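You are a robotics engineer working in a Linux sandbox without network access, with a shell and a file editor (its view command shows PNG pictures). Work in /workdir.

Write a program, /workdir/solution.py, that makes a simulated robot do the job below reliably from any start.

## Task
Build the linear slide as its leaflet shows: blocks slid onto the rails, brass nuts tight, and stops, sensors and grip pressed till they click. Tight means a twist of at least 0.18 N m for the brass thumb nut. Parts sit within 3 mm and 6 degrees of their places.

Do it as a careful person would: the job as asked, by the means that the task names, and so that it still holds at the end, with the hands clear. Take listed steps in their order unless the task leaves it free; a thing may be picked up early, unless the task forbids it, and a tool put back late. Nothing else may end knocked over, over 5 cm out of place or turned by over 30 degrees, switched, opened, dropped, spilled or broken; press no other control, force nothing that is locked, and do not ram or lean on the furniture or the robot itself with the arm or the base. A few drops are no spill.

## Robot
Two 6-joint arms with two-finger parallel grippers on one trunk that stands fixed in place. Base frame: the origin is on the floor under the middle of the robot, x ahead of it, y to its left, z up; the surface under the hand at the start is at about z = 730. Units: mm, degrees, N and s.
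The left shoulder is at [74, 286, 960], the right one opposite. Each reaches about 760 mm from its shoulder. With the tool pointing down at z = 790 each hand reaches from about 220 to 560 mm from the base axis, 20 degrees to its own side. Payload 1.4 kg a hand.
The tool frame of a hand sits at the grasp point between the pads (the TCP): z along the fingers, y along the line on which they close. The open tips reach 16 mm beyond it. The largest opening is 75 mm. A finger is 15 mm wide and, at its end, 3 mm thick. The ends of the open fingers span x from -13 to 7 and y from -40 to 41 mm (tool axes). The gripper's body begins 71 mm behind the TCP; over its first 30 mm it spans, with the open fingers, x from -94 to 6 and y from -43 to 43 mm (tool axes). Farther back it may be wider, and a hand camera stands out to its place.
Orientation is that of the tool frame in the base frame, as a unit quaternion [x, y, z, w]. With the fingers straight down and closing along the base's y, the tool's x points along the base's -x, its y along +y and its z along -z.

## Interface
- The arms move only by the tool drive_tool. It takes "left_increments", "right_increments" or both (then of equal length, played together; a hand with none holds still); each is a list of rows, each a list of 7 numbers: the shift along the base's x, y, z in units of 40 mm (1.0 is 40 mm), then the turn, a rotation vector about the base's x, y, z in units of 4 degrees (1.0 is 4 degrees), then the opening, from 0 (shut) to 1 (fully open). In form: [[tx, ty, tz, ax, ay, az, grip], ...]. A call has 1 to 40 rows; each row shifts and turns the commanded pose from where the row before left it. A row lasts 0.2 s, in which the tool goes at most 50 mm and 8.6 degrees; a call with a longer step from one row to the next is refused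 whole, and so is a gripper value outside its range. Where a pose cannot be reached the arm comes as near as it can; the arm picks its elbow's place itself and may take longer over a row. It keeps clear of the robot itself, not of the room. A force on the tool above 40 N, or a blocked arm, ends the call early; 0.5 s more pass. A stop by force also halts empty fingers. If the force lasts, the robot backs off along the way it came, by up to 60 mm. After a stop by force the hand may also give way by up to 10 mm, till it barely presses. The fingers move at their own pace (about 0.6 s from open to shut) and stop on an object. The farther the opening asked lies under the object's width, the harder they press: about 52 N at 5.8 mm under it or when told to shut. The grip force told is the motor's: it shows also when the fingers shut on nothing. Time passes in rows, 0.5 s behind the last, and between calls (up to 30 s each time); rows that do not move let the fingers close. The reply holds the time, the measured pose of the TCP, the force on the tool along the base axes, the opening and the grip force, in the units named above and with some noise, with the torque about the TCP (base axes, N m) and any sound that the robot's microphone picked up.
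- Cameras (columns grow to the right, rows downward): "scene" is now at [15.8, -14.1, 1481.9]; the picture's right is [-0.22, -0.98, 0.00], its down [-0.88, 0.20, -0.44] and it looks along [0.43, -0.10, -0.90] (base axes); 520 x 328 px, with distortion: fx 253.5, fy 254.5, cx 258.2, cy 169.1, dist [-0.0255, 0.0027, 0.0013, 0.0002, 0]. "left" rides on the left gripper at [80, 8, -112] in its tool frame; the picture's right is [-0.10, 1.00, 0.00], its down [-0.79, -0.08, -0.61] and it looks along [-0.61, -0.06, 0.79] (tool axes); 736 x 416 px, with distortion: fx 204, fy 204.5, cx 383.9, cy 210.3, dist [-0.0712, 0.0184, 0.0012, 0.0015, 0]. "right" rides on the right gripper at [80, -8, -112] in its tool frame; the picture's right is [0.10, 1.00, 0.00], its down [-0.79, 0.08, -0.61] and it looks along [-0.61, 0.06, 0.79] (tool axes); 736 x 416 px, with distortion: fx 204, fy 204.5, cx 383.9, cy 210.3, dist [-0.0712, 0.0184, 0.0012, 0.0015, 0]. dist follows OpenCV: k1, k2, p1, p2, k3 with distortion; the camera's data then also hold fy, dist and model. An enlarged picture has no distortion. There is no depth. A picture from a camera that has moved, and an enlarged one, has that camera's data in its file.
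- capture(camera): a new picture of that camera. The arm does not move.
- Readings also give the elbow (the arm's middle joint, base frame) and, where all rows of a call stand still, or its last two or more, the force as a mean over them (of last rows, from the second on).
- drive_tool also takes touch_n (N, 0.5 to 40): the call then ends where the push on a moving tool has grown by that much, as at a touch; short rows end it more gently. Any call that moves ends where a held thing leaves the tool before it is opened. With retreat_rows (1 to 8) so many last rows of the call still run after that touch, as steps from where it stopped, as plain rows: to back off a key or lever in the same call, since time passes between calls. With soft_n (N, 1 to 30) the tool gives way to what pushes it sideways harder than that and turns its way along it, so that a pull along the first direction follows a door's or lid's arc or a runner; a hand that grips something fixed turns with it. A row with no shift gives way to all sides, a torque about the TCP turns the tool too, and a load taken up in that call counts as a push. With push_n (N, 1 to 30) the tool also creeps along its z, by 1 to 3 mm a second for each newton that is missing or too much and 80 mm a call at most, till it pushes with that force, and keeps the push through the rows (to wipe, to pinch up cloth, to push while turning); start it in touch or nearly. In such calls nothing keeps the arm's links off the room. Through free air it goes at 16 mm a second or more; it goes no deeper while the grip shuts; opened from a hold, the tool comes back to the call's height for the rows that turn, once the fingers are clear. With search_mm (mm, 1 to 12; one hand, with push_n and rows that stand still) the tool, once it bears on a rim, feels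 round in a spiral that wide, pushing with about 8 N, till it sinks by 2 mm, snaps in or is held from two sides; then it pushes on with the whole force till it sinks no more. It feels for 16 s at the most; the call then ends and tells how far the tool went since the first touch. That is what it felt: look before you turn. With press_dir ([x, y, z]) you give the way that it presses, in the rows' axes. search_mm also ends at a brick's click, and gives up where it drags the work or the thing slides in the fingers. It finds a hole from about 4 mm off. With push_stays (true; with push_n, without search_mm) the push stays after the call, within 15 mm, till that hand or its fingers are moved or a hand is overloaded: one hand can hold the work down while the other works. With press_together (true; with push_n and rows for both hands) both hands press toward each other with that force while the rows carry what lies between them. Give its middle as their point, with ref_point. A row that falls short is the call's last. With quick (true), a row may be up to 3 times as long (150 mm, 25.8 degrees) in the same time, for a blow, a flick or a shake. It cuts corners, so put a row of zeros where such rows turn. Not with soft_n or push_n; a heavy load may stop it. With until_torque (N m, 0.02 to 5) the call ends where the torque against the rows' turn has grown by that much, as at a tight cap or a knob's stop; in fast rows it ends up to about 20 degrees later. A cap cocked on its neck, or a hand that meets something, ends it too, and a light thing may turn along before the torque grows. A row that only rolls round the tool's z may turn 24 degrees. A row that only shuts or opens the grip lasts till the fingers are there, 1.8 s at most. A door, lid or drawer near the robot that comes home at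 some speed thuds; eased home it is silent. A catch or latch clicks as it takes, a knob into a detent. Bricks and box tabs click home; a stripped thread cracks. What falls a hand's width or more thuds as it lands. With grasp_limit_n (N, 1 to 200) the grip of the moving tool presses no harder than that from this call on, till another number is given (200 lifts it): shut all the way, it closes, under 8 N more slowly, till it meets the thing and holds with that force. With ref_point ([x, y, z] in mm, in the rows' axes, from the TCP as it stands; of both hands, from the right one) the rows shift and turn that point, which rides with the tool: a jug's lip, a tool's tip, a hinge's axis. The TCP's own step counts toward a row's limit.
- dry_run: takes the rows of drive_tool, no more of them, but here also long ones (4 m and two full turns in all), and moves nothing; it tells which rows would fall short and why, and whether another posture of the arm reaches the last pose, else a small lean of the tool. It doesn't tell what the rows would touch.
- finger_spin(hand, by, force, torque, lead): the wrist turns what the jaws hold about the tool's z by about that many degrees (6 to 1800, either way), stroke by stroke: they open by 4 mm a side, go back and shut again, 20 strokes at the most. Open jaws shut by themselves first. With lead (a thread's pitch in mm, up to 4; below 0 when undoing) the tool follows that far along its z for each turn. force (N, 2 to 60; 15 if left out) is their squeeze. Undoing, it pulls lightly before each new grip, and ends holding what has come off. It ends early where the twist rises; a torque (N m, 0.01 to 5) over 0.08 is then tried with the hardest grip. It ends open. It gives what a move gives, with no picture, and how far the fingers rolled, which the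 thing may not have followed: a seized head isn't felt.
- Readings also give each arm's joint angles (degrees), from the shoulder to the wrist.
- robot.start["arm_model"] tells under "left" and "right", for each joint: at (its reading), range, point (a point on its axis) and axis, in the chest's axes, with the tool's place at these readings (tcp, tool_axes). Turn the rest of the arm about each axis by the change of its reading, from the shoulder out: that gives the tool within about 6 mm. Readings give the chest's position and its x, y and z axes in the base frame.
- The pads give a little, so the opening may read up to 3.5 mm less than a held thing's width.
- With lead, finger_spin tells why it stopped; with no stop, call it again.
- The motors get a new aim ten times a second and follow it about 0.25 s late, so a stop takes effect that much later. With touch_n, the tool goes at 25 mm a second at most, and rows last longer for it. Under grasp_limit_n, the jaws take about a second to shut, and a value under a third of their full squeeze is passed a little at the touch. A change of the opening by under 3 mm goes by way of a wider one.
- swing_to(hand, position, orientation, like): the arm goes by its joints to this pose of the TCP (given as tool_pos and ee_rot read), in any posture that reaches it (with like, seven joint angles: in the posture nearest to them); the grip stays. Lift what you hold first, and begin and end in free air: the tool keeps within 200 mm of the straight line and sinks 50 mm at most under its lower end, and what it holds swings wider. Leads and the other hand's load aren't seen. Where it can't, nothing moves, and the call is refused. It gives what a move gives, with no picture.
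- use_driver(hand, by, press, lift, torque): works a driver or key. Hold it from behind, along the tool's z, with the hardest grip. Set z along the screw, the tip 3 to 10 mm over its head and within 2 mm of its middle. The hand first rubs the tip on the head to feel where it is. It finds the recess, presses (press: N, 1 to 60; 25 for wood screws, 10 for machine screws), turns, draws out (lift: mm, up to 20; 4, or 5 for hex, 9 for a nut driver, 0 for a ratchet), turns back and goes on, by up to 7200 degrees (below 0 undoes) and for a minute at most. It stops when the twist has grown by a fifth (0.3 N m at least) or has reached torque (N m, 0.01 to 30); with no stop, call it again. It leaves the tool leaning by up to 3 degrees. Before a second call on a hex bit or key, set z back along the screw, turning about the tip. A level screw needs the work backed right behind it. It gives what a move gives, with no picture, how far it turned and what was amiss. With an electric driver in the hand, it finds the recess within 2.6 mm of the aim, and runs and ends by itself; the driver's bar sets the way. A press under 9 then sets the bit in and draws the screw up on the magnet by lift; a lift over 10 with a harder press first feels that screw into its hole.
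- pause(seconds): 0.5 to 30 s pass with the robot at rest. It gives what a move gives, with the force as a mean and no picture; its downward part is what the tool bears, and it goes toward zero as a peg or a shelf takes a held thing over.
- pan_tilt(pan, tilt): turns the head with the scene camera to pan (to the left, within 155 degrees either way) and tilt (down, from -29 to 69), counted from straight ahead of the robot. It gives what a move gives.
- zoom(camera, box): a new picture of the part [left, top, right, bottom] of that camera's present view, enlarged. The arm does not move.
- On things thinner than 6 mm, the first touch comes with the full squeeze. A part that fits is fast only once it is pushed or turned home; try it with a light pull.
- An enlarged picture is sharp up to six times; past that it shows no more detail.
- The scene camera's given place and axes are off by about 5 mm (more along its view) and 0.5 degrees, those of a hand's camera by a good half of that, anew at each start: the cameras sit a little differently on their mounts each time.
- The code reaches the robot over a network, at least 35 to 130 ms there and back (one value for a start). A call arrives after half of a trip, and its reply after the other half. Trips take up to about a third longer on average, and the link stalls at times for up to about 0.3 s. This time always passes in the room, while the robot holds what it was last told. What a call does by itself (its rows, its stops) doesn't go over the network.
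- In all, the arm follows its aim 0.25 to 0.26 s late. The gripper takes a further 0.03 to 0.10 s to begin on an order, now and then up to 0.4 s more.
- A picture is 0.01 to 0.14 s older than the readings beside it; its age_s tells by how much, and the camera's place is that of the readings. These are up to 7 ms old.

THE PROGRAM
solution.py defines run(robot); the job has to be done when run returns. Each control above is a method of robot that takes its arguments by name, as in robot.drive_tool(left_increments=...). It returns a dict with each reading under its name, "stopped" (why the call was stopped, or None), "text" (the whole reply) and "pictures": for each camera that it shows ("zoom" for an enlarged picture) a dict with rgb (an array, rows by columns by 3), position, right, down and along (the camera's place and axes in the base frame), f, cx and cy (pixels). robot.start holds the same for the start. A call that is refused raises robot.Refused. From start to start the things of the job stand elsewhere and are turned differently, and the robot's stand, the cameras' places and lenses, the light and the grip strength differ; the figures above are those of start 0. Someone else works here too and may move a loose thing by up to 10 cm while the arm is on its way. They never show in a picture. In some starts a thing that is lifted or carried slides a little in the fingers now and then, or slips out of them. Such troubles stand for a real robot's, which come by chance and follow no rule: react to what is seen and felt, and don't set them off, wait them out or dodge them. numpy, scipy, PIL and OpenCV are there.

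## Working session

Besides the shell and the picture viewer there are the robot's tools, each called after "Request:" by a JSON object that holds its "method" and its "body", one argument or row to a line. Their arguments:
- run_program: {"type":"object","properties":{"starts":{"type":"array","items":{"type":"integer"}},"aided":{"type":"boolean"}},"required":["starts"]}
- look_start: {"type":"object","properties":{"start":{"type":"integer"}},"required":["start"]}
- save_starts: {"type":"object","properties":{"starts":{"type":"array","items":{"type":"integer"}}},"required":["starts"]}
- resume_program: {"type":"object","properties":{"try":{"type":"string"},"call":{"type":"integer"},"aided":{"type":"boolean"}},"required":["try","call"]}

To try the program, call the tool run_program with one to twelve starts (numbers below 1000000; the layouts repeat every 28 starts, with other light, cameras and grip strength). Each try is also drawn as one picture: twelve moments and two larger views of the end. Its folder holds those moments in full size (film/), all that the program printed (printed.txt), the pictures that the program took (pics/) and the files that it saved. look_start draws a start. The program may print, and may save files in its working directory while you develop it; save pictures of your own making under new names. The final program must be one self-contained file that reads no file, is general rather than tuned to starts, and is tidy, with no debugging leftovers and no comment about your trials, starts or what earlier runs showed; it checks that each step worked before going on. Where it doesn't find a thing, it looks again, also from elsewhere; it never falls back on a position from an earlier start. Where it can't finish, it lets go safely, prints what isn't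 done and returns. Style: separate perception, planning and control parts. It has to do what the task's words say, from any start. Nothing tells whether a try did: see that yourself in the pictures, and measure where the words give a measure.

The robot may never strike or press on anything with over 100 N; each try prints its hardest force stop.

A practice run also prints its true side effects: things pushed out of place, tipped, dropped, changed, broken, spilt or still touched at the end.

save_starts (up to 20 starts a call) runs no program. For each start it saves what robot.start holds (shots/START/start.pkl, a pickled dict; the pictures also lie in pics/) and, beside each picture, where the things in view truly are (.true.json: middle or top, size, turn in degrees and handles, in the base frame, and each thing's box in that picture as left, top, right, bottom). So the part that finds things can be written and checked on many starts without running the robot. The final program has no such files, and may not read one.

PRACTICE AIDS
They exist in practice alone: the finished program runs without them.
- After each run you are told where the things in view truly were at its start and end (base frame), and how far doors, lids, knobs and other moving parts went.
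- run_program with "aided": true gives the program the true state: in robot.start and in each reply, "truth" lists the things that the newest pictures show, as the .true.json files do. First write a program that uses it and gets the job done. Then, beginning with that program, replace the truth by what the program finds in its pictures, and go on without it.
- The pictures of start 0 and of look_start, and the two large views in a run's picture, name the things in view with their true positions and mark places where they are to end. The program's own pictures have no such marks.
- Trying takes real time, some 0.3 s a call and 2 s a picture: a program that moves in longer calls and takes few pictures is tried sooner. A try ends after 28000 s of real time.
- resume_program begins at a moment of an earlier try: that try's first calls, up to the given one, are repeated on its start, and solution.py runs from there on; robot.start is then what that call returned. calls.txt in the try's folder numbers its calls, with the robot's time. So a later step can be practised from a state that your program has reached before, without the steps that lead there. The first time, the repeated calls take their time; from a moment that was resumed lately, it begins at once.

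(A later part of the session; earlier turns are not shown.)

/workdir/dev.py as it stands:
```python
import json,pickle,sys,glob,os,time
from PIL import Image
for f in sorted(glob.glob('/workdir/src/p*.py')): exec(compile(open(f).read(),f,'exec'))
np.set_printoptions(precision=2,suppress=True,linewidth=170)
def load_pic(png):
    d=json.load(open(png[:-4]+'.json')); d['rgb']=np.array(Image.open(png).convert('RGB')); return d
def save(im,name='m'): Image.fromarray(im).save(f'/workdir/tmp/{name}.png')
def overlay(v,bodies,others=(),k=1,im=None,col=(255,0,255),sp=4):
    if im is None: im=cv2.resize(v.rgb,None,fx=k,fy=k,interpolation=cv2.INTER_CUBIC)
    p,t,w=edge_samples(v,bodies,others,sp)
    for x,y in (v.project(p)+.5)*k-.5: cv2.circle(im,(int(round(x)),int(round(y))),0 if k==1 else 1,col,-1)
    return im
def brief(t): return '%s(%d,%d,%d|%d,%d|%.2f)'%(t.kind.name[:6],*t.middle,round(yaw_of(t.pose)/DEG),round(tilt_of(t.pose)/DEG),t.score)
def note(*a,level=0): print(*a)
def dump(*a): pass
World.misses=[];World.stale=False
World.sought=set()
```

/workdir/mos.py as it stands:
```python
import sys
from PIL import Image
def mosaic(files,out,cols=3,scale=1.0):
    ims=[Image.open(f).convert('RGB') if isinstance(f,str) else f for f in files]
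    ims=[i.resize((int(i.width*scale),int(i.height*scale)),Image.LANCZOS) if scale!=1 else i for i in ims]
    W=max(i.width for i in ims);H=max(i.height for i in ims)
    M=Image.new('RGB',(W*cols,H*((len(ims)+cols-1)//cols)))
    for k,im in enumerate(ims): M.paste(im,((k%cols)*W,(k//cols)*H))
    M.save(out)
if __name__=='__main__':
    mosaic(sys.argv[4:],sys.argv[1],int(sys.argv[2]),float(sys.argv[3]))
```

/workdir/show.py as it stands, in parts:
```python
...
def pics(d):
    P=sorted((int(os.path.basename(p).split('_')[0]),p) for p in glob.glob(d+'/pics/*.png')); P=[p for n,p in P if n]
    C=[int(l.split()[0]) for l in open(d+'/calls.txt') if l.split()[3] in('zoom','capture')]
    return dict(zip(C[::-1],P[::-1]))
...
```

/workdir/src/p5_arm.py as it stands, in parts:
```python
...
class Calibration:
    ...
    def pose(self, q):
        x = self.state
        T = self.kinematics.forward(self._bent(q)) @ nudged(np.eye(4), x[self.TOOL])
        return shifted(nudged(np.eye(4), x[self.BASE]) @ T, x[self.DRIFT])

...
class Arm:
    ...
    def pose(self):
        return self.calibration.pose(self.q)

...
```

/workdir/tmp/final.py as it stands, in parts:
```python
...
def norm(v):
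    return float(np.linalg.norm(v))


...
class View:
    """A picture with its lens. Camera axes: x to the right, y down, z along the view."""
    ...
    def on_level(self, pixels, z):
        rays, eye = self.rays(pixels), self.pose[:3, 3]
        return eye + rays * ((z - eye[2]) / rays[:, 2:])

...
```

Request:
{"method": "run_program", "body": {
  "starts": [91,94,95,96,97,98,99,128,129,132,138,146]
}}

```text
start 91: the program ran to its end; ended at 797 s after 433 calls; force stops 0; side effects: none; picture: runs/049_start91/film.png
truly, at the start (base frame, mm): slide bed middle [470.0, -83.0, 742.0], turned 88.0 degrees; slide rail middle [334.0, 24.0, 737.0], turned -91.0 degrees; slide rail middle [231.0, -1.0, 737.0], turned -94.0 degrees; runner block middle [732.0, -407.0, 751.0], turned -141.0 degrees; runner block middle [269.0, -387.0, 751.0], turned 128.0 degrees; runner block middle [532.0, -427.0, 751.0], turned 24.0 degrees; runner block middle [450.0, -417.0, 751.0], turned -99.0 degrees; slide table middle [629.0, 284.0, 748.0], turned -73.0 degrees; white scale bar middle [430.0, 241.0, 737.0], turned 106.0 degrees; brass thumb nut middle [665.0, -298.0, 737.0], turned 106.0 degrees; red end stop middle [284.0, -441.0, 749.0], turned -119.0 degrees; brass thumb nut middle [266.0, -196.0, 737.0], turned 130.0 degrees; red end stop middle [429.0, -306.0, 749.0], turned 72.0 degrees; brass thumb nut middle [329.0, -247.0, 737.0], turned -135.0 degrees; red end stop middle [516.0, -297.0, 749.0], turned -59.0 degrees; brass thumb nut middle [590.0, -302.0, 737.0], turned -110.0 degrees
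truly, at the end (base frame, mm): slide bed middle [470.0, -83.0, 742.0], turned 88.0 degrees; slide rail middle [506.0, -84.0, 751.0], turned -92.0 degrees; slide rail middle [434.0, -82.0, 751.0], turned -92.0 degrees; runner block middle [788.0, -405.0, 751.0], turned -149.0 degrees; runner block middle [436.0, -53.0, 767.0], turned -92.0 degrees; runner block middle [507.0, -55.0, 767.0], turned 88.0 degrees; runner block middle [505.0, -111.0, 767.0], turned 87.0 degrees; slide table middle [629.0, 284.0, 748.0], turned -73.0 degrees; white scale bar middle [430.0, 241.0, 737.0], turned 106.0 degrees; brass thumb nut middle [665.0, -298.0, 737.0], turned 106.0 degrees; red end stop middle [284.0, -441.0, 749.0], turned -119.0 degrees; brass thumb nut middle [266.0, -196.0, 737.0], turned 130.0 degrees; red end stop middle [429.0, -306.0, 749.0], turned 72.0 degrees; brass thumb nut middle [329.0, -247.0, 737.0], turned -135.0 degrees; red end stop middle [516.0, -297.0, 749.0], turned -59.0 degrees; brass thumb nut middle [590.0, -302.0, 737.0], turned -110.0 degrees
Stopped: found no way to bring the block to its place
Not done: blocks, stops, table, nuts, grip, sensors, scale bar

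start 94: the program ran to its end; ended at 1970 s after 1132 calls; force stops 0; side effects: none; picture: runs/049_start94/film.png
truly, at the start (base frame, mm): slide bed middle [405.0, 28.0, 742.0], turned -90.0 degrees; slide rail middle [277.0, 4.0, 737.0], turned -96.0 degrees; slide rail middle [215.0, 52.0, 737.0], turned -101.0 degrees; runner block middle [635.0, -312.0, 751.0], turned 41.0 degrees; runner block middle [247.0, -258.0, 751.0], turned 112.0 degrees; runner block middle [398.0, -236.0, 751.0], turned -92.0 degrees; runner block middle [265.0, -181.0, 751.0], turned 1.0 degrees; slide table middle [316.0, 350.0, 748.0], turned 61.0 degrees; white scale bar middle [307.0, 234.0, 737.0], turned 8.0 degrees; brass thumb nut middle [532.0, -184.0, 737.0], turned -72.0 degrees; red end stop middle [479.0, -243.0, 749.0], turned 177.0 degrees; brass thumb nut middle [193.0, -91.0, 737.0], turned 56.0 degrees; red end stop middle [549.0, -106.0, 749.0], turned -65.0 degrees; brass thumb nut middle [528.0, -295.0, 737.0], turned 157.0 degrees; red end stop middle [422.0, -339.0, 749.0], turned 178.0 degrees; brass thumb nut middle [463.0, -173.0, 737.0], turned 131.0 degrees
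truly, at the end (base frame, mm): slide bed middle [405.0, 28.0, 742.0], turned -90.0 degrees; slide rail middle [441.0, 28.0, 751.0], turned -90.0 degrees; slide rail middle [369.0, 28.0, 751.0], turned -90.0 degrees; runner block middle [441.0, 57.0, 767.0], turned 89.0 degrees; runner block middle [369.0, 1.0, 767.0], turned -91.0 degrees; runner block middle [441.0, 1.0, 767.0], turned -91.0 degrees; runner block middle [369.0, 57.0, 767.0], turned 89.0 degrees; slide table middle [406.0, 29.0, 786.0], turned 91.0 degrees; white scale bar middle [333.0, 28.0, 751.0], turned -90.0 degrees; brass thumb nut middle [369.0, 57.0, 783.0], turned 81.0 degrees; red end stop middle [369.0, 114.0, 755.0], turned -138.0 degrees; brass thumb nut middle [369.0, 1.0, 783.0], turned 173.0 degrees; red end stop middle [369.0, -58.0, 755.0], turned -95.0 degrees; brass thumb nut middle [441.0, 57.0, 783.0], turned -125.0 degrees; red end stop middle [441.0, -58.0, 755.0], turned -152.0 degrees; brass thumb nut middle [441.0, 1.0, 783.0], turned -140.0 degrees
The slide is built.

start 95: the program ran to its end; ended at 1957 s after 1193 calls; force stops 0; side effects: none; picture: runs/049_start95/film.png
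truly, at the start (base frame, mm): slide bed middle [505.0, 128.0, 742.0], turned -90.0 degrees; slide rail middle [380.0, 111.0, 737.0], turned -96.0 degrees; slide rail middle [317.0, 136.0, 737.0], turned -91.0 degrees; runner block middle [713.0, -144.0, 751.0], turned -11.0 degrees; runner block middle [541.0, -281.0, 751.0], turned -46.0 degrees; runner block middle [365.0, -137.0, 751.0], turned 87.0 degrees; runner block middle [693.0, -264.0, 751.0], turned -132.0 degrees; slide table middle [684.0, 468.0, 748.0], turned 24.0 degrees; white scale bar middle [342.0, 535.0, 737.0], turned 171.0 degrees; brass thumb nut middle [289.0, -147.0, 737.0], turned -67.0 degrees; red end stop middle [268.0, 51.0, 749.0], turned 21.0 degrees; brass thumb nut middle [330.0, 4.0, 737.0], turned -90.0 degrees; red end stop middle [602.0, -122.0, 749.0], turned -118.0 degrees; brass thumb nut middle [279.0, -36.0, 737.0], turned -47.0 degrees; red end stop middle [597.0, -177.0, 749.0], turned -94.0 degrees; brass thumb nut middle [485.0, -154.0, 737.0], turned 123.0 degrees
truly, at the end (base frame, mm): slide bed middle [505.0, 128.0, 742.0], turned -90.0 degrees; slide rail middle [469.0, 128.0, 751.0], turned -90.0 degrees; slide rail middle [541.0, 128.0, 751.0], turned -90.0 degrees; runner block middle [469.0, 99.0, 767.0], turned -90.0 degrees; runner block middle [541.0, 99.0, 767.0], turned 90.0 degrees; runner block middle [541.0, 156.0, 767.0], turned 89.0 degrees; runner block middle [469.0, 157.0, 767.0], turned -91.0 degrees; slide table middle [505.0, 128.0, 786.0], turned -90.0 degrees; white scale bar middle [433.0, 128.0, 751.0], turned -90.0 degrees; brass thumb nut middle [541.0, 99.0, 783.0], turned -12.0 degrees; red end stop middle [541.0, 214.0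, 755.0], turned 65.0 degrees; brass thumb nut middle [541.0, 156.0, 783.0], turned -32.0 degrees; red end stop middle [469.0, 42.0, 755.0], turned -73.0 degrees; brass thumb nut middle [469.0, 157.0, 783.0], turned 61.0 degrees; red end stop middle [469.0, 214.0, 755.0], turned -48.0 degrees; brass thumb nut middle [469.0, 99.0, 783.0], turned -167.0 degrees
The slide is built.

start 96: the program ran to its end; ended at 2240 s after 1310 calls; force stops 0; side effects: none; picture: runs/049_start96/film.png
truly, at the start (base frame, mm): slide bed middle [505.0, 128.0, 742.0], turned -90.0 degrees; slide rail middle [377.0, 194.0, 737.0], turned -94.0 degrees; slide rail middle [319.0, 188.0, 737.0], turned -93.0 degrees; runner block middle [628.0, -93.0, 751.0], turned 83.0 degrees; runner block middle [678.0, -210.0, 751.0], turned -74.0 degrees; runner block middle [540.0, -112.0, 751.0], turned 62.0 degrees; runner block middle [509.0, -212.0, 751.0], turned -96.0 degrees; slide table middle [524.0, 402.0, 748.0], turned 1.0 degrees; white scale bar middle [422.0, 507.0, 737.0], turned -15.0 degrees; brass thumb nut middle [347.0, -126.0, 737.0], turned -37.0 degrees; red end stop middle [628.0, 110.0, 749.0], turned 38.0 degrees; brass thumb nut middle [302.0, -175.0, 737.0], turned -164.0 degrees; red end stop middle [361.0, -68.0, 749.0], turned 37.0 degrees; brass thumb nut middle [333.0, 5.0, 737.0], turned 25.0 degrees; red end stop middle [585.0, -246.0, 749.0], turned -116.0 degrees; brass thumb nut middle [283.0, -119.0, 737.0], turned -41.0 degrees
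truly, at the end (base frame, mm): slide bed middle [505.0, 128.0, 742.0], turned -90.0 degrees; slide rail middle [469.0, 128.0, 751.0], turned -90.0 degrees; slide rail middle [541.0, 129.0, 751.0], turned -90.0 degrees; runner block middle [469.0, 156.0, 767.0], turned 89.0 degrees; runner block middle [470.0, 100.0, 767.0], turned -90.0 degrees; runner block middle [541.0, 158.0, 767.0], turned 89.0 degrees; runner block middle [541.0, 101.0, 767.0], turned -90.0 degrees; slide table middle [505.0, 128.0, 786.0], turned -89.0 degrees; white scale bar middle [432.0, 128.0, 751.0], turned -90.0 degrees; brass thumb nut middle [541.0, 101.0, 783.0], turned 39.0 degrees; red end stop middle [541.0, 214.0, 755.0], turned -8.0 degrees; brass thumb nut middle [470.0, 100.0, 783.0], turned -75.0 degrees; red end stop middle [469.0, 42.0, 755.0], turned -118.0 degrees; brass thumb nut middle [469.0, 156.0, 783.0], turned 107.0 degrees; red end stop middle [541.0, 42.0, 755.0], turned -56.0 degrees; brass thumb nut middle [541.0, 158.0, 783.0], turned 65.0 degrees
The slide is built.

start 97: the program ran to its end; ended at 2063 s after 1237 calls; force stops 0; side effects: none; picture: runs/049_start97/film.png
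truly, at the start (base frame, mm): slide bed middle [405.0, -72.0, 742.0], turned -90.0 degrees; slide rail middle [185.0, -133.0, 737.0], turned 87.0 degrees; slide rail middle [230.0, -12.0, 737.0], turned -87.0 degrees; runner block middle [536.0, -476.0, 751.0], turned 143.0 degrees; runner block middle [521.0, -392.0, 751.0], turned 0.0 degrees; runner block middle [398.0, -294.0, 751.0], turned 98.0 degrees; runner block middle [186.0, -358.0, 751.0], turned -103.0 degrees; slide table middle [518.0, 279.0, 748.0], turned -95.0 degrees; white scale bar middle [351.0, 182.0, 737.0], turned -25.0 degrees; brass thumb nut middle [184.0, -295.0, 737.0], turned -169.0 degrees; red end stop middle [260.0, -254.0, 749.0], turned -137.0 degrees; brass thumb nut middle [253.0, -363.0, 737.0], turned -177.0 degrees; red end stop middle [453.0, -315.0, 749.0], turned -86.0 degrees; brass thumb nut middle [281.0, -421.0, 737.0], turned 113.0 degrees; red end stop middle [426.0, -400.0, 749.0], turned 93.0 degrees; brass thumb nut middle [224.0, -427.0, 737.0], turned 2.0 degrees
truly, at the end (base frame, mm): slide bed middle [405.0, -72.0, 742.0], turned -90.0 degrees; slide rail middle [369.0, -72.0, 751.0], turned 90.0 degrees; slide rail middle [441.0, -72.0, 751.0], turned -90.0 degrees; runner block middle [441.0, -99.0, 767.0], turned -90.0 degrees; runner block middle [441.0, -43.0, 767.0], turned 89.0 degrees; runner block middle [370.0, -44.0, 767.0], turned -91.0 degrees; runner block middle [370.0, -102.0, 767.0], turned -91.0 degrees; slide table middle [405.0, -72.0, 786.0], turned -89.0 degrees; white scale bar middle [333.0, -72.0, 751.0], turned -90.0 degrees; brass thumb nut middle [370.0, -102.0, 783.0], turned -19.0 degrees; red end stop middle [369.0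, -158.0, 755.0], turned 178.0 degrees; brass thumb nut middle [441.0, -99.0, 783.0], turned -13.0 degrees; red end stop middle [441.0, -158.0, 755.0], turned -70.0 degrees; brass thumb nut middle [441.0, -43.0, 783.0], turned -78.0 degrees; red end stop middle [441.0, 14.0, 755.0], turned 152.0 degrees; brass thumb nut middle [370.0, -44.0, 783.0], turned 61.0 degrees
The slide is built.

start 98: the program ran to its end; ended at 2227 s after 1350 calls; force stops 0; side effects: none; picture: runs/049_start98/film.png
truly, at the start (base frame, mm): slide bed middle [505.0, 28.0, 742.0], turned -90.0 degrees; slide rail middle [388.0, 47.0, 737.0], turned -88.0 degrees; slide rail middle [286.0, 11.0, 737.0], turned -86.0 degrees; runner block middle [603.0, -365.0, 751.0], turned -173.0 degrees; runner block middle [574.0, -232.0, 751.0], turned 141.0 degrees; runner block middle [714.0, -238.0, 751.0], turned 40.0 degrees; runner block middle [500.0, -323.0, 751.0], turned 58.0 degrees; slide table middle [558.0, 381.0, 748.0], turned 139.0 degrees; white scale bar middle [353.0, 391.0, 737.0], turned -66.0 degrees; brass thumb nut middle [358.0, -212.0, 737.0], turned 167.0 degrees; red end stop middle [290.0, -173.0, 749.0], turned 63.0 degrees; brass thumb nut middle [273.0, -297.0, 737.0], turned 82.0 degrees; red end stop middle [552.0, -195.0, 742.0], turned -43.0 degrees; brass thumb nut middle [379.0, -280.0, 737.0], turned 91.0 degrees; red end stop middle [310.0, -245.0, 749.0], turned 93.0 degrees; brass thumb nut middle [323.0, -330.0, 737.0], turned -31.0 degrees
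truly, at the end (base frame, mm): slide bed middle [505.0, 28.0, 742.0], turned -90.0 degrees; slide rail middle [469.0, 29.0, 751.0], turned -90.0 degrees; slide rail middle [541.0, 29.0, 751.0], turned -90.0 degrees; runner block middle [541.0, 1.0, 767.0], turned -91.0 degrees; runner block middle [469.0, 56.0, 767.0], turned -90.0 degrees; runner block middle [470.0, 0.0, 767.0], turned 90.0 degrees; runner block middle [542.0, 57.0, 767.0], turned 89.0 degrees; slide table middle [506.0, 28.0, 786.0], turned 92.0 degrees; white scale bar middle [432.0, 28.0, 751.0], turned -90.0 degrees; brass thumb nut middle [542.0, 57.0, 783.0], turned -136.0 degrees; red end stop middle [541.0, -58.0, 755.0], turned 63.0 degrees; brass thumb nut middle [541.0, 1.0, 783.0], turned 131.0 degrees; red end stop middle [469.0, -58.0, 755.0], turned 45.0 degrees; brass thumb nut middle [469.0, 56.0, 783.0], turned 154.0 degrees; red end stop middle [469.0, 114.0, 755.0], turned 92.0 degrees; brass thumb nut middle [470.0, 0.0, 783.0], turned 69.0 degrees
The slide is built.

start 99: the program ran to its end; ended at 2188 s after 1211 calls; force stops 0; side effects: none; picture: runs/049_start99/film.png
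truly, at the start (base frame, mm): slide bed middle [405.0, -22.0, 742.0], turned -90.0 degrees; slide rail middle [285.0, -24.0, 737.0], turned -88.0 degrees; slide rail middle [205.0, -10.0, 737.0], turned -105.0 degrees; runner block middle [245.0, -286.0, 751.0], turned -69.0 degrees; runner block middle [572.0, -268.0, 751.0], turned -5.0 degrees; runner block middle [209.0, -170.0, 751.0], turned -149.0 degrees; runner block middle [416.0, -344.0, 751.0], turned 36.0 degrees; slide table middle [518.0, 279.0, 748.0], turned -16.0 degrees; white scale bar middle [366.0, 243.0, 737.0], turned -54.0 degrees; brass thumb nut middle [485.0, -247.0, 737.0], turned -180.0 degrees; red end stop middle [274.0, -195.0, 749.0], turned -167.0 degrees; brass thumb nut middle [438.0, -274.0, 737.0], turned -49.0 degrees; red end stop middle [386.0, -411.0, 749.0], turned 77.0 degrees; brass thumb nut middle [177.0, -289.0, 737.0], turned -99.0 degrees; red end stop middle [375.0, -239.0, 749.0], turned 22.0 degrees; brass thumb nut middle [206.0, -366.0, 737.0], turned 25.0 degrees
truly, at the end (base frame, mm): slide bed middle [405.0, -22.0, 742.0], turned -90.0 degrees; slide rail middle [441.0, -22.0, 751.0], turned -90.0 degrees; slide rail middle [369.0, -22.0, 751.0], turned -90.0 degrees; runner block middle [441.0, -51.0, 767.0], turned 89.0 degrees; runner block middle [369.0, -49.0, 767.0], turned -91.0 degrees; runner block middle [369.0, 7.0, 767.0], turned 89.0 degrees; runner block middle [441.0, 7.0, 767.0], turned 89.0 degrees; slide table middle [406.0, -22.0, 786.0], turned -90.0 degrees; white scale bar middle [332.0, -22.0, 751.0], turned -90.0 degrees; brass thumb nut middle [441.0, -51.0, 783.0], turned -29.0 degrees; red end stop middle [369.0, 64.0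, 755.0], turned 179.0 degrees; brass thumb nut middle [441.0, 7.0, 783.0], turned 40.0 degrees; red end stop middle [441.0, 64.0, 755.0], turned 152.0 degrees; brass thumb nut middle [369.0, -49.0, 783.0], turned -12.0 degrees; red end stop middle [441.0, -108.0, 755.0], turned 39.0 degrees; brass thumb nut middle [369.0, 7.0, 783.0], turned -141.0 degrees
The slide is built.

start 128: the program ran to its end; ended at 2077 s after 1135 calls; force stops 0; side effects: none; picture: runs/049_start128/film.png
truly, at the start (base frame, mm): slide bed middle [405.0, 28.0, 742.0], turned -90.0 degrees; slide rail middle [276.0, 48.0, 737.0], turned -92.0 degrees; slide rail middle [216.0, 108.0, 737.0], turned -85.0 degrees; runner block middle [578.0, -292.0, 751.0], turned 180.0 degrees; runner block middle [557.0, -382.0, 751.0], turned 91.0 degrees; runner block middle [408.0, -202.0, 751.0], turned -95.0 degrees; runner block middle [446.0, -305.0, 751.0], turned -87.0 degrees; slide table middle [456.0, 373.0, 748.0], turned 118.0 degrees; white scale bar middle [293.0, 412.0, 737.0], turned -1.0 degrees; brass thumb nut middle [529.0, 91.0, 737.0], turned -50.0 degrees; red end stop middle [176.0, -108.0, 749.0], turned 28.0 degrees; brass thumb nut middle [268.0, -171.0, 737.0], turned 171.0 degrees; red end stop middle [540.0, -110.0, 749.0], turned 178.0 degrees; brass thumb nut middle [191.0, -275.0, 737.0], turned 168.0 degrees; red end stop middle [474.0, -235.0, 749.0], turned -16.0 degrees; brass thumb nut middle [268.0, -121.0, 737.0], turned 120.0 degrees
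truly, at the end (base frame, mm): slide bed middle [405.0, 28.0, 742.0], turned -90.0 degrees; slide rail middle [441.0, 28.0, 751.0], turned -90.0 degrees; slide rail middle [369.0, 28.0, 751.0], turned -90.0 degrees; runner block middle [370.0, -2.0, 767.0], turned -90.0 degrees; runner block middle [369.0, 55.0, 767.0], turned -90.0 degrees; runner block middle [442.0, 57.0, 767.0], turned -91.0 degrees; runner block middle [442.0, 0.0, 767.0], turned 90.0 degrees; slide table middle [406.0, 28.0, 786.0], turned 91.0 degrees; white scale bar middle [333.0, 28.0, 751.0], turned -90.0 degrees; brass thumb nut middle [369.0, 55.0, 783.0], turned 55.0 degrees; red end stop middle [369.0, -58.0, 755.0], turned -17.0 degrees; brass thumb nut middle [442.0, 0.0, 783.0], turned 147.0 degrees; red end stop middle [369.0, 114.0, 755.0], turned 164.0 degrees; brass thumb nut middle [370.0, -2.0, 783.0], turned -79.0 degrees; red end stop middle [441.0, 114.0, 755.0], turned 30.0 degrees; brass thumb nut middle [442.0, 57.0, 783.0], turned -129.0 degrees
The slide is built.

start 129: the program ran to its end; ended at 2117 s after 1272 calls; force stops 0; side effects: none; picture: runs/049_start129/film.png
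truly, at the start (base frame, mm): slide bed middle [505.0, -22.0, 742.0], turned -90.0 degrees; slide rail middle [357.0, -28.0, 737.0], turned -86.0 degrees; slide rail middle [286.0, -59.0, 737.0], turned -80.0 degrees; runner block middle [599.0, -268.0, 751.0], turned -152.0 degrees; runner block middle [573.0, -335.0, 751.0], turned -1.0 degrees; runner block middle [504.0, -256.0, 751.0], turned -121.0 degrees; runner block middle [499.0, -366.0, 751.0], turned 95.0 degrees; slide table middle [624.0, 306.0, 748.0], turned 104.0 degrees; white scale bar middle [397.0, 198.0, 737.0], turned 16.0 degrees; brass thumb nut middle [731.0, -291.0, 737.0], turned 106.0 degrees; red end stop middle [298.0, -345.0, 749.0], turned 142.0 degrees; brass thumb nut middle [352.0, -283.0, 737.0], turned 119.0 degrees; red end stop middle [367.0, -350.0, 749.0], turned -116.0 degrees; brass thumb nut middle [333.0, -203.0, 737.0], turned 103.0 degrees; red end stop middle [750.0, -345.0, 749.0], turned -5.0 degrees; brass thumb nut middle [288.0, -282.0, 737.0], turned -119.0 degrees
truly, at the end (base frame, mm): slide bed middle [505.0, -22.0, 742.0], turned -90.0 degrees; slide rail middle [541.0, -22.0, 751.0], turned -90.0 degrees; slide rail middle [469.0, -22.0, 751.0], turned -90.0 degrees; runner block middle [469.0, 6.0, 767.0], turned -91.0 degrees; runner block middle [541.0, -50.0, 767.0], turned 89.0 degrees; runner block middle [541.0, 7.0, 767.0], turned -91.0 degrees; runner block middle [469.0, -50.0, 767.0], turned -91.0 degrees; slide table middle [506.0, -22.0, 786.0], turned 90.0 degrees; white scale bar middle [433.0, -22.0, 751.0], turned -90.0 degrees; brass thumb nut middle [469.0, -50.0, 783.0], turned -178.0 degrees; red end stop middle [469.0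, 64.0, 755.0], turned -115.0 degrees; brass thumb nut middle [541.0, -50.0, 783.0], turned 155.0 degrees; red end stop middle [541.0, -108.0, 755.0], turned -88.0 degrees; brass thumb nut middle [541.0, 7.0, 783.0], turned 146.0 degrees; red end stop middle [469.0, -108.0, 755.0], turned 54.0 degrees; brass thumb nut middle [469.0, 6.0, 783.0], turned -95.0 degrees
The slide is built.

start 132: the program ran to its end; ended at 2065 s after 1180 calls; force stops 0; side effects: none; picture: runs/049_start132/film.png
truly, at the start (base frame, mm): slide bed middle [405.0, 78.0, 742.0], turned -90.0 degrees; slide rail middle [286.0, 105.0, 737.0], turned -87.0 degrees; slide rail middle [195.0, 166.0, 737.0], turned 88.0 degrees; runner block middle [475.0, -181.0, 751.0], turned -146.0 degrees; runner block middle [253.0, -74.0, 751.0], turned 72.0 degrees; runner block middle [541.0, -269.0, 751.0], turned -167.0 degrees; runner block middle [452.0, -257.0, 751.0], turned 31.0 degrees; slide table middle [533.0, 389.0, 748.0], turned -30.0 degrees; white scale bar middle [295.0, 331.0, 737.0], turned 144.0 degrees; brass thumb nut middle [266.0, -277.0, 737.0], turned -118.0 degrees; red end stop middle [529.0, 29.0, 749.0], turned -74.0 degrees; brass thumb nut middle [196.0, -26.0, 737.0], turned -172.0 degrees; red end stop middle [189.0, -132.0, 749.0], turned -85.0 degrees; brass thumb nut middle [219.0, -177.0, 737.0], turned -174.0 degrees; red end stop middle [365.0, -201.0, 753.0], turned 121.0 degrees; brass thumb nut middle [411.0, -118.0, 737.0], turned 91.0 degrees
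truly, at the end (base frame, mm): slide bed middle [405.0, 78.0, 742.0], turned -90.0 degrees; slide rail middle [441.0, 78.0, 751.0], turned -90.0 degrees; slide rail middle [369.0, 78.0, 751.0], turned 90.0 degrees; runner block middle [369.0, 105.0, 767.0], turned -91.0 degrees; runner block middle [441.0, 106.0, 767.0], turned 89.0 degrees; runner block middle [441.0, 50.0, 767.0], turned -91.0 degrees; runner block middle [369.0, 49.0, 767.0], turned 89.0 degrees; slide table middle [405.0, 78.0, 786.0], turned -89.0 degrees; white scale bar middle [333.0, 78.0, 751.0], turned -90.0 degrees; brass thumb nut middle [441.0, 50.0, 783.0], turned 151.0 degrees; red end stop middle [369.0, 164.0, 755.0], turned -135.0 degrees; brass thumb nut middle [369.0, 49.0, 783.0], turned -47.0 degrees; red end stop middle [369.0, -8.0, 755.0], turned -130.0 degrees; brass thumb nut middle [369.0, 105.0, 783.0], turned -46.0 degrees; red end stop middle [441.0, -8.0, 755.0], turned 136.0 degrees; brass thumb nut middle [441.0, 106.0, 783.0], turned 169.0 degrees
The slide is built.

start 138: the program ran to its end; ended at 2234 s after 1305 calls; force stops 0; side effects: none; picture: runs/049_start138/film.png
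truly, at the start (base frame, mm): slide bed middle [488.0, -5.0, 742.0], turned 98.0 degrees; slide rail middle [343.0, -13.0, 737.0], turned -91.0 degrees; slide rail middle [281.0, -30.0, 737.0], turned -90.0 degrees; runner block middle [621.0, -287.0, 751.0], turned 13.0 degrees; runner block middle [600.0, -372.0, 751.0], turned 128.0 degrees; runner block middle [521.0, -349.0, 751.0], turned 150.0 degrees; runner block middle [445.0, -334.0, 751.0], turned -95.0 degrees; slide table middle [461.0, 283.0, 748.0], turned -16.0 degrees; white scale bar middle [292.0, 344.0, 737.0], turned 79.0 degrees; brass thumb nut middle [288.0, -302.0, 737.0], turned -19.0 degrees; red end stop middle [554.0, -213.0, 749.0], turned -2.0 degrees; brass thumb nut middle [234.0, -333.0, 737.0], turned -29.0 degrees; red end stop middle [547.0, -285.0, 749.0], turned -48.0 degrees; brass thumb nut middle [290.0, -253.0, 737.0], turned -104.0 degrees; red end stop middle [284.0, -227.0, 749.0], turned 119.0 degrees; brass thumb nut middle [238.0, -138.0, 737.0], turned 95.0 degrees
truly, at the end (base frame, mm): slide bed middle [488.0, -5.0, 742.0], turned 98.0 degrees; slide rail middle [452.0, -10.0, 751.0], turned -82.0 degrees; slide rail middle [523.0, 0.0, 751.0], turned -82.0 degrees; runner block middle [448.0, 19.0, 767.0], turned 97.0 degrees; runner block middle [457.0, -37.0, 767.0], turned -82.0 degrees; runner block middle [528.0, -27.0, 767.0], turned -82.0 degrees; runner block middle [519.0, 30.0, 767.0], turned -83.0 degrees; slide table middle [488.0, -4.0, 786.0], turned -80.0 degrees; white scale bar middle [560.0, 5.0, 751.0], turned 98.0 degrees; brass thumb nut middle [457.0, -37.0, 783.0], turned 37.0 degrees; red end stop middle [464.0, -95.0, 755.0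], turned -54.0 degrees; brass thumb nut middle [448.0, 19.0, 783.0], turned -22.0 degrees; red end stop middle [512.0, 85.0, 755.0], turned 21.0 degrees; brass thumb nut middle [528.0, -27.0, 783.0], turned -123.0 degrees; red end stop middle [441.0, 75.0, 755.0], turned 53.0 degrees; brass thumb nut middle [519.0, 30.0, 783.0], turned 176.0 degrees
The slide is built.

start 146: the program ran to its end; ended at 2860 s after 1760 calls; force stops 0; side effects: none; picture: runs/049_start146/film.png
truly, at the start (base frame, mm): slide bed middle [555.0, 78.0, 742.0], turned -90.0 degrees; slide rail middle [430.0, 133.0, 737.0], turned -85.0 degrees; slide rail middle [341.0, 188.0, 737.0], turned 82.0 degrees; runner block middle [560.0, -227.0, 751.0], turned 77.0 degrees; runner block middle [631.0, -262.0, 751.0], turned 63.0 degrees; runner block middle [428.0, -266.0, 751.0], turned -87.0 degrees; runner block middle [406.0, -115.0, 751.0], turned -129.0 degrees; slide table middle [648.0, 365.0, 748.0], turned 83.0 degrees; white scale bar middle [520.0, 371.0, 737.0], turned 104.0 degrees; brass thumb nut middle [379.0, 14.0, 737.0], turned -66.0 degrees; red end stop middle [626.0, -161.0, 749.0], turned 53.0 degrees; brass thumb nut middle [325.0, 45.0, 737.0], turned -160.0 degrees; red end stop middle [339.0, -307.0, 749.0], turned -5.0 degrees; brass thumb nut middle [430.0, -17.0, 737.0], turned 179.0 degrees; red end stop middle [725.0, -164.0, 749.0], turned 14.0 degrees; brass thumb nut middle [341.0, -181.0, 737.0], turned -60.0 degrees
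truly, at the end (base frame, mm): slide bed middle [552.0, 79.0, 742.0], turned -92.0 degrees; slide rail middle [588.0, 79.0, 751.0], turned -92.0 degrees; slide rail middle [516.0, 80.0, 751.0], turned 89.0 degrees; runner block middle [517.0, 108.0, 767.0], turned 89.0 degrees; runner block middle [587.0, 49.0, 767.0], turned 87.0 degrees; runner block middle [516.0, 52.0, 767.0], turned -91.0 degrees; runner block middle [589.0, 106.0, 767.0], turned -93.0 degrees; slide table middle [552.0, 80.0, 786.0], turned 88.0 degrees; white scale bar middle [480.0, 81.0, 751.0], turned -92.0 degrees; brass thumb nut middle [587.0, 49.0, 783.0], turned -8.0 degrees; red end stop middle [586.0, -8.0, 755.0], turned 71.0 degrees; brass thumb nut middle [517.0, 108.0, 783.0], turned -87.0 degrees; red end stop middle [519.0, 166.0, 755.0], turned 84.0 degrees; brass thumb nut middle [516.0, 52.0, 783.0], turned -166.0 degrees; red end stop middle [514.0, -6.0, 755.0], turned 57.0 degrees; brass thumb nut middle [589.0, 106.0, 783.0], turned -8.0 degrees
The slide is built.
```

View /workdir/runs/049_start91/film.png

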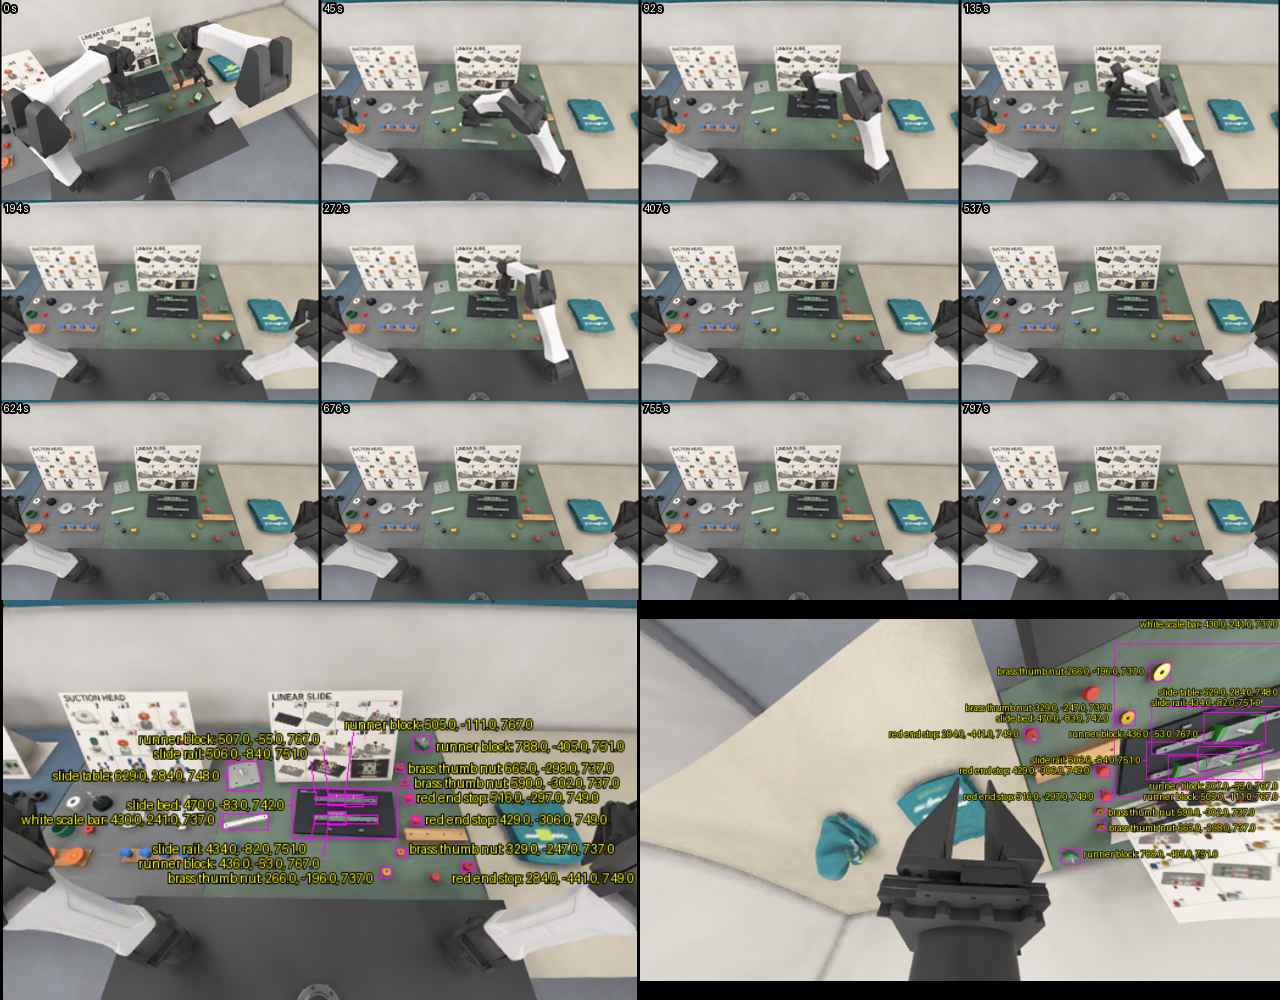

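View /workdir/runs/049_start146/film.png

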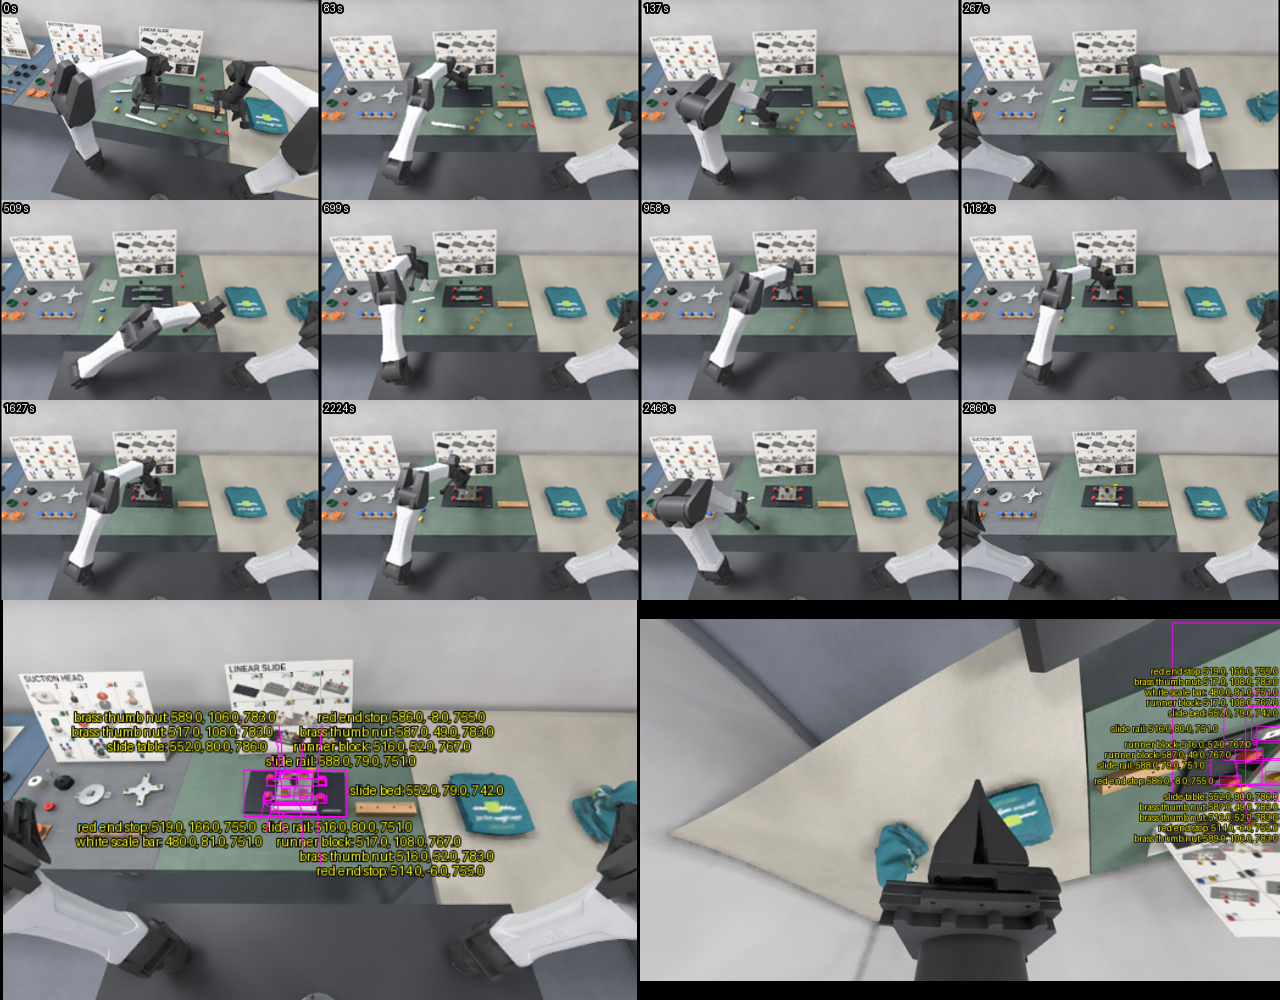

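```bash
cd /workdir && cp -r src old/src_049 && cp solution.py old/solution_049.py && ls runs/049_start91 runs/049_start91/film; ls runs/049_start91/pics | wc -l; cat runs/049_start91/printed.txt | cut -c1-600; cat show.py; cat runs/049_start91/pics/050_zoom.json
```

```text
runs/049_start91:
calls.txt
film
film.png
pics
printed.txt
solution.py

runs/049_start91/film:
00_0s.png
01_45s.png
02_92s.png
03_135s.png
04_194s.png
05_272s.png
06_407s.png
07_537s.png
08_624s.png
09_676s.png
10_755s.png
11_797s.png
446
Stopped: found no way to bring the block to its place
Not done: blocks, stops, table, nuts, grip, sensors, scale bar
"""show.py run_dir call... : overlays of the fits at these calls"""
from dev import *
import devrun
from mos import mosaic
@functools.lru_cache(None)
def pics(d):
    P=sorted((int(os.path.basename(p).split('_')[0]),p) for p in glob.glob(d+'/pics/*.png')); P=[p for n,p in P if n]
    C=[int(l.split()[0]) for l in open(d+'/calls.txt') if l.split()[3] in('zoom','capture')]
    return dict(zip(C[::-1],P[::-1]))
def load(d,f):
    a=devrun.get(f); n=int(os.path.basename(f)[:4]); a[0].rgb=np.array(Image.open(pics(d)[n]).convert('RGB')); return a
if __name__=='__main__':
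    d=glob.glob('runs/'+sys.argv[1])[0]; ims=[]
    for n in map(int,sys.argv[2:]):
        n=max(m for m in pics(d) if m<=n)
        im=np.array(Image.open(pics(d)[n]).convert('RGB')); im=(255*(im/255.)**.7).astype(np.uint8)
        for f in glob.glob(d+'/v/%04d_*.pkl'%n):
            a=load(d,f)
            if len(a)>2: overlay(a[0],a[1],a[2]+[Body(gripper_shape(round(a[4])),a[3])],im=im,col=(0,255,255) if 'held' in f else (255,255,0) if 'meas' in f else (255,0,255))
        cv2.putText(im,str(n),(5,18),0,.6,(255,255,255),2); ims.append(Image.fromarray(im))
    mosaic(ims,'tmp/m.png',2 if len(ims)>1 else 1)cat: runs/049_start91/pics/050_zoom.json: No such file or directory
```

```bash
cd /workdir && awk '$2>140 && $2<200' runs/049_start91/calls.txt | tr '\n' ';'; echo; grep -n pan_tilt runs/049_start*/calls.txt | awk -F'[/: ]' '{a[$2]=a[$2]" "$5}END{for(k in a)print k,a[k]}'
```

```text
101 140.1 s drive_tool;102 141.8 s drive_tool;103 143.2 s drive_tool;104 145.2 s drive_tool;105 150.5 s drive_tool;106 151.3 s swing_to;107 156.1 s drive_tool;108 156.9 s swing_to;109 156.9 s zoom;110 158.8 s drive_tool;111 158.9 s zoom;112 160.6 s drive_tool;113 162.4 s drive_tool;114 164.6 s drive_tool;115 165.8 s drive_tool;116 167.6 s drive_tool;117 167.7 s zoom;118 169.5 s drive_tool;119 170.3 s swing_to;120 170.4 s zoom;121 172.3 s drive_tool;122 172.4 s zoom;123 173.9 s drive_tool;124 175.9 s drive_tool;125 177.8 s drive_tool;126 179.8 s drive_tool;127 179.9 s zoom;128 181.2 s drive_tool;129 181.3 s zoom;130 182.7 s drive_tool;131 182.8 s zoom;132 184.0 s drive_tool;133 184.1 s zoom;134 185.4 s drive_tool;135 185.5 s zoom;136 186.9 s drive_tool;137 188.7 s drive_tool;138 188.8 s zoom;139 194.2 s drive_tool;140 195.0 s swing_to;141 198.0 s drive_tool;142 198.8 s swing_to;143 198.9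 s zoom;
049_start146  5
049_start128  5
049_start138  5
049_start129  5
049_start91  5 274 282 290 298 306 314 322 330 338 346 354 362 370 378 386 394 402 410 418 426
049_start94  5
049_start95  5
049_start96  5 119 369 1098
049_start132  5 65
049_start97  5
049_start98  5
049_start99  5
```

```bash
cd /workdir && awk '$2>80 && $2<140' runs/049_start91/calls.txt | sed 's/ s / /' | tr '\n' ';'; cat > q.py <<'E'
"""q.py run from to: camera place and the mat point looked at, for each picture of a self-contained run"""
from show import *
d='runs/'+sys.argv[1]; a,b=map(int,sys.argv[2:4]); T={int(l.split()[0]):l.split()[1] for l in open(d+'/calls.txt')}
last=None
for n,p in sorted(pics(d).items()):
    if a<=n<=b:
        v=View(load_pic(p)); s=v.on_level([(v.width/2,v.height/2)],750)[0]
        if last is None or norm(v.pose[:3,3]-last)>float(sys.argv[4]): print(n,T[n],v.pose[:3,3].round(),s[:2].round()); last=v.pose[:3,3]
E
echo; ./P q.py 049_start91 15 280 50
```

```text
60 80.5 drive_tool;61 81.7 drive_tool;62 82.9 drive_tool;63 82.9 zoom;64 84.2 drive_tool;65 85.4 drive_tool;66 86.8 drive_tool;67 88.6 drive_tool;68 91.5 drive_tool;69 92.3 swing_to;70 92.3 zoom;71 94.0 drive_tool;72 94.1 zoom;73 95.4 drive_tool;74 96.5 drive_tool;75 97.7 drive_tool;76 97.8 zoom;77 99.1 drive_tool;78 101.1 drive_tool;79 102.6 drive_tool;80 102.7 zoom;81 104.2 drive_tool;82 105.8 drive_tool;83 105.8 zoom;84 109.5 drive_tool;85 110.2 swing_to;86 110.3 zoom;87 115.3 drive_tool;88 115.4 zoom;89 120.5 drive_tool;90 121.7 drive_tool;91 121.8 zoom;92 126.0 drive_tool;93 127.4 drive_tool;94 129.2 drive_tool;95 135.1 drive_tool;96 135.9 swing_to;97 136.0 zoom;98 137.5 drive_tool;99 137.6 zoom;100 138.9 drive_tool;
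15 26.5 [ 229.  237. 1027.] [335. 197.]
21 35.0 [ 231. -238. 1026.] [ 341. -246.]
25 40.6 [340. -84. 877.] [336.   6.]
35 52.5 [ 514. -188.  894.] [510. -79.]
56 76.1 [234. -98. 888.] [235. -10.]
70 92.3 [ 440. -176.  899.] [439. -78.]
86 110.3 [ 416. -488.  863.] [ 526. -434.]
91 121.8 [ 414. -489.  799.] [ 509. -441.]
97 136.0 [514. -76. 837.] [514.  45.]
109 156.9 [395.  90. 902.] [518.  35.]
122 172.4 [380.  52. 855.] [532. -11.]
127 179.9 [377. -26. 846.] [531. -81.]
143 198.9 [ 454. -311.  912.] [ 448. -405.]
147 203.1 [ 453. -312.  846.] [ 447. -405.]
153 218.9 [ 507. -310.  890.] [ 505. -220.]
161 230.5 [ 391. -255.  903.] [ 503. -217.]
193 269.8 [ 416. -146.  886.] [ 505. -111.]
205 282.1 [ 197. -307.  905.] [ 261. -386.]
211 288.6 [ 194. -308.  839.] [ 256. -380.]
217 305.1 [442. -45. 883.] [441.  53.]
239 336.5 [325.  93. 901.] [448.  33.]
257 359.1 [319. -22. 864.] [448. -75.]
271 381.7 [ 597. -357.  817.] [ 718. -399.]
275 406.8 [  25.    0. 1489.] [513.  -7.]
```

```bash
cd /workdir && sed -n 262,275p runs/049_start91/calls.txt | tr '\n' ';'; python show.py 049_start91 8 271 273 277
```

```text
262 363.1 s drive_tool;263 363.2 s zoom;264 364.5 s drive_tool;265 366.3 s drive_tool;266 366.4 s zoom;267 375.8 s drive_tool;268 376.6 s swing_to;269 380.9 s drive_tool;270 381.7 s swing_to;271 381.7 s zoom;272 386.1 s drive_tool;273 405.7 s drive_tool;274 406.8 s pan_tilt;275 406.8 s capture;
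```

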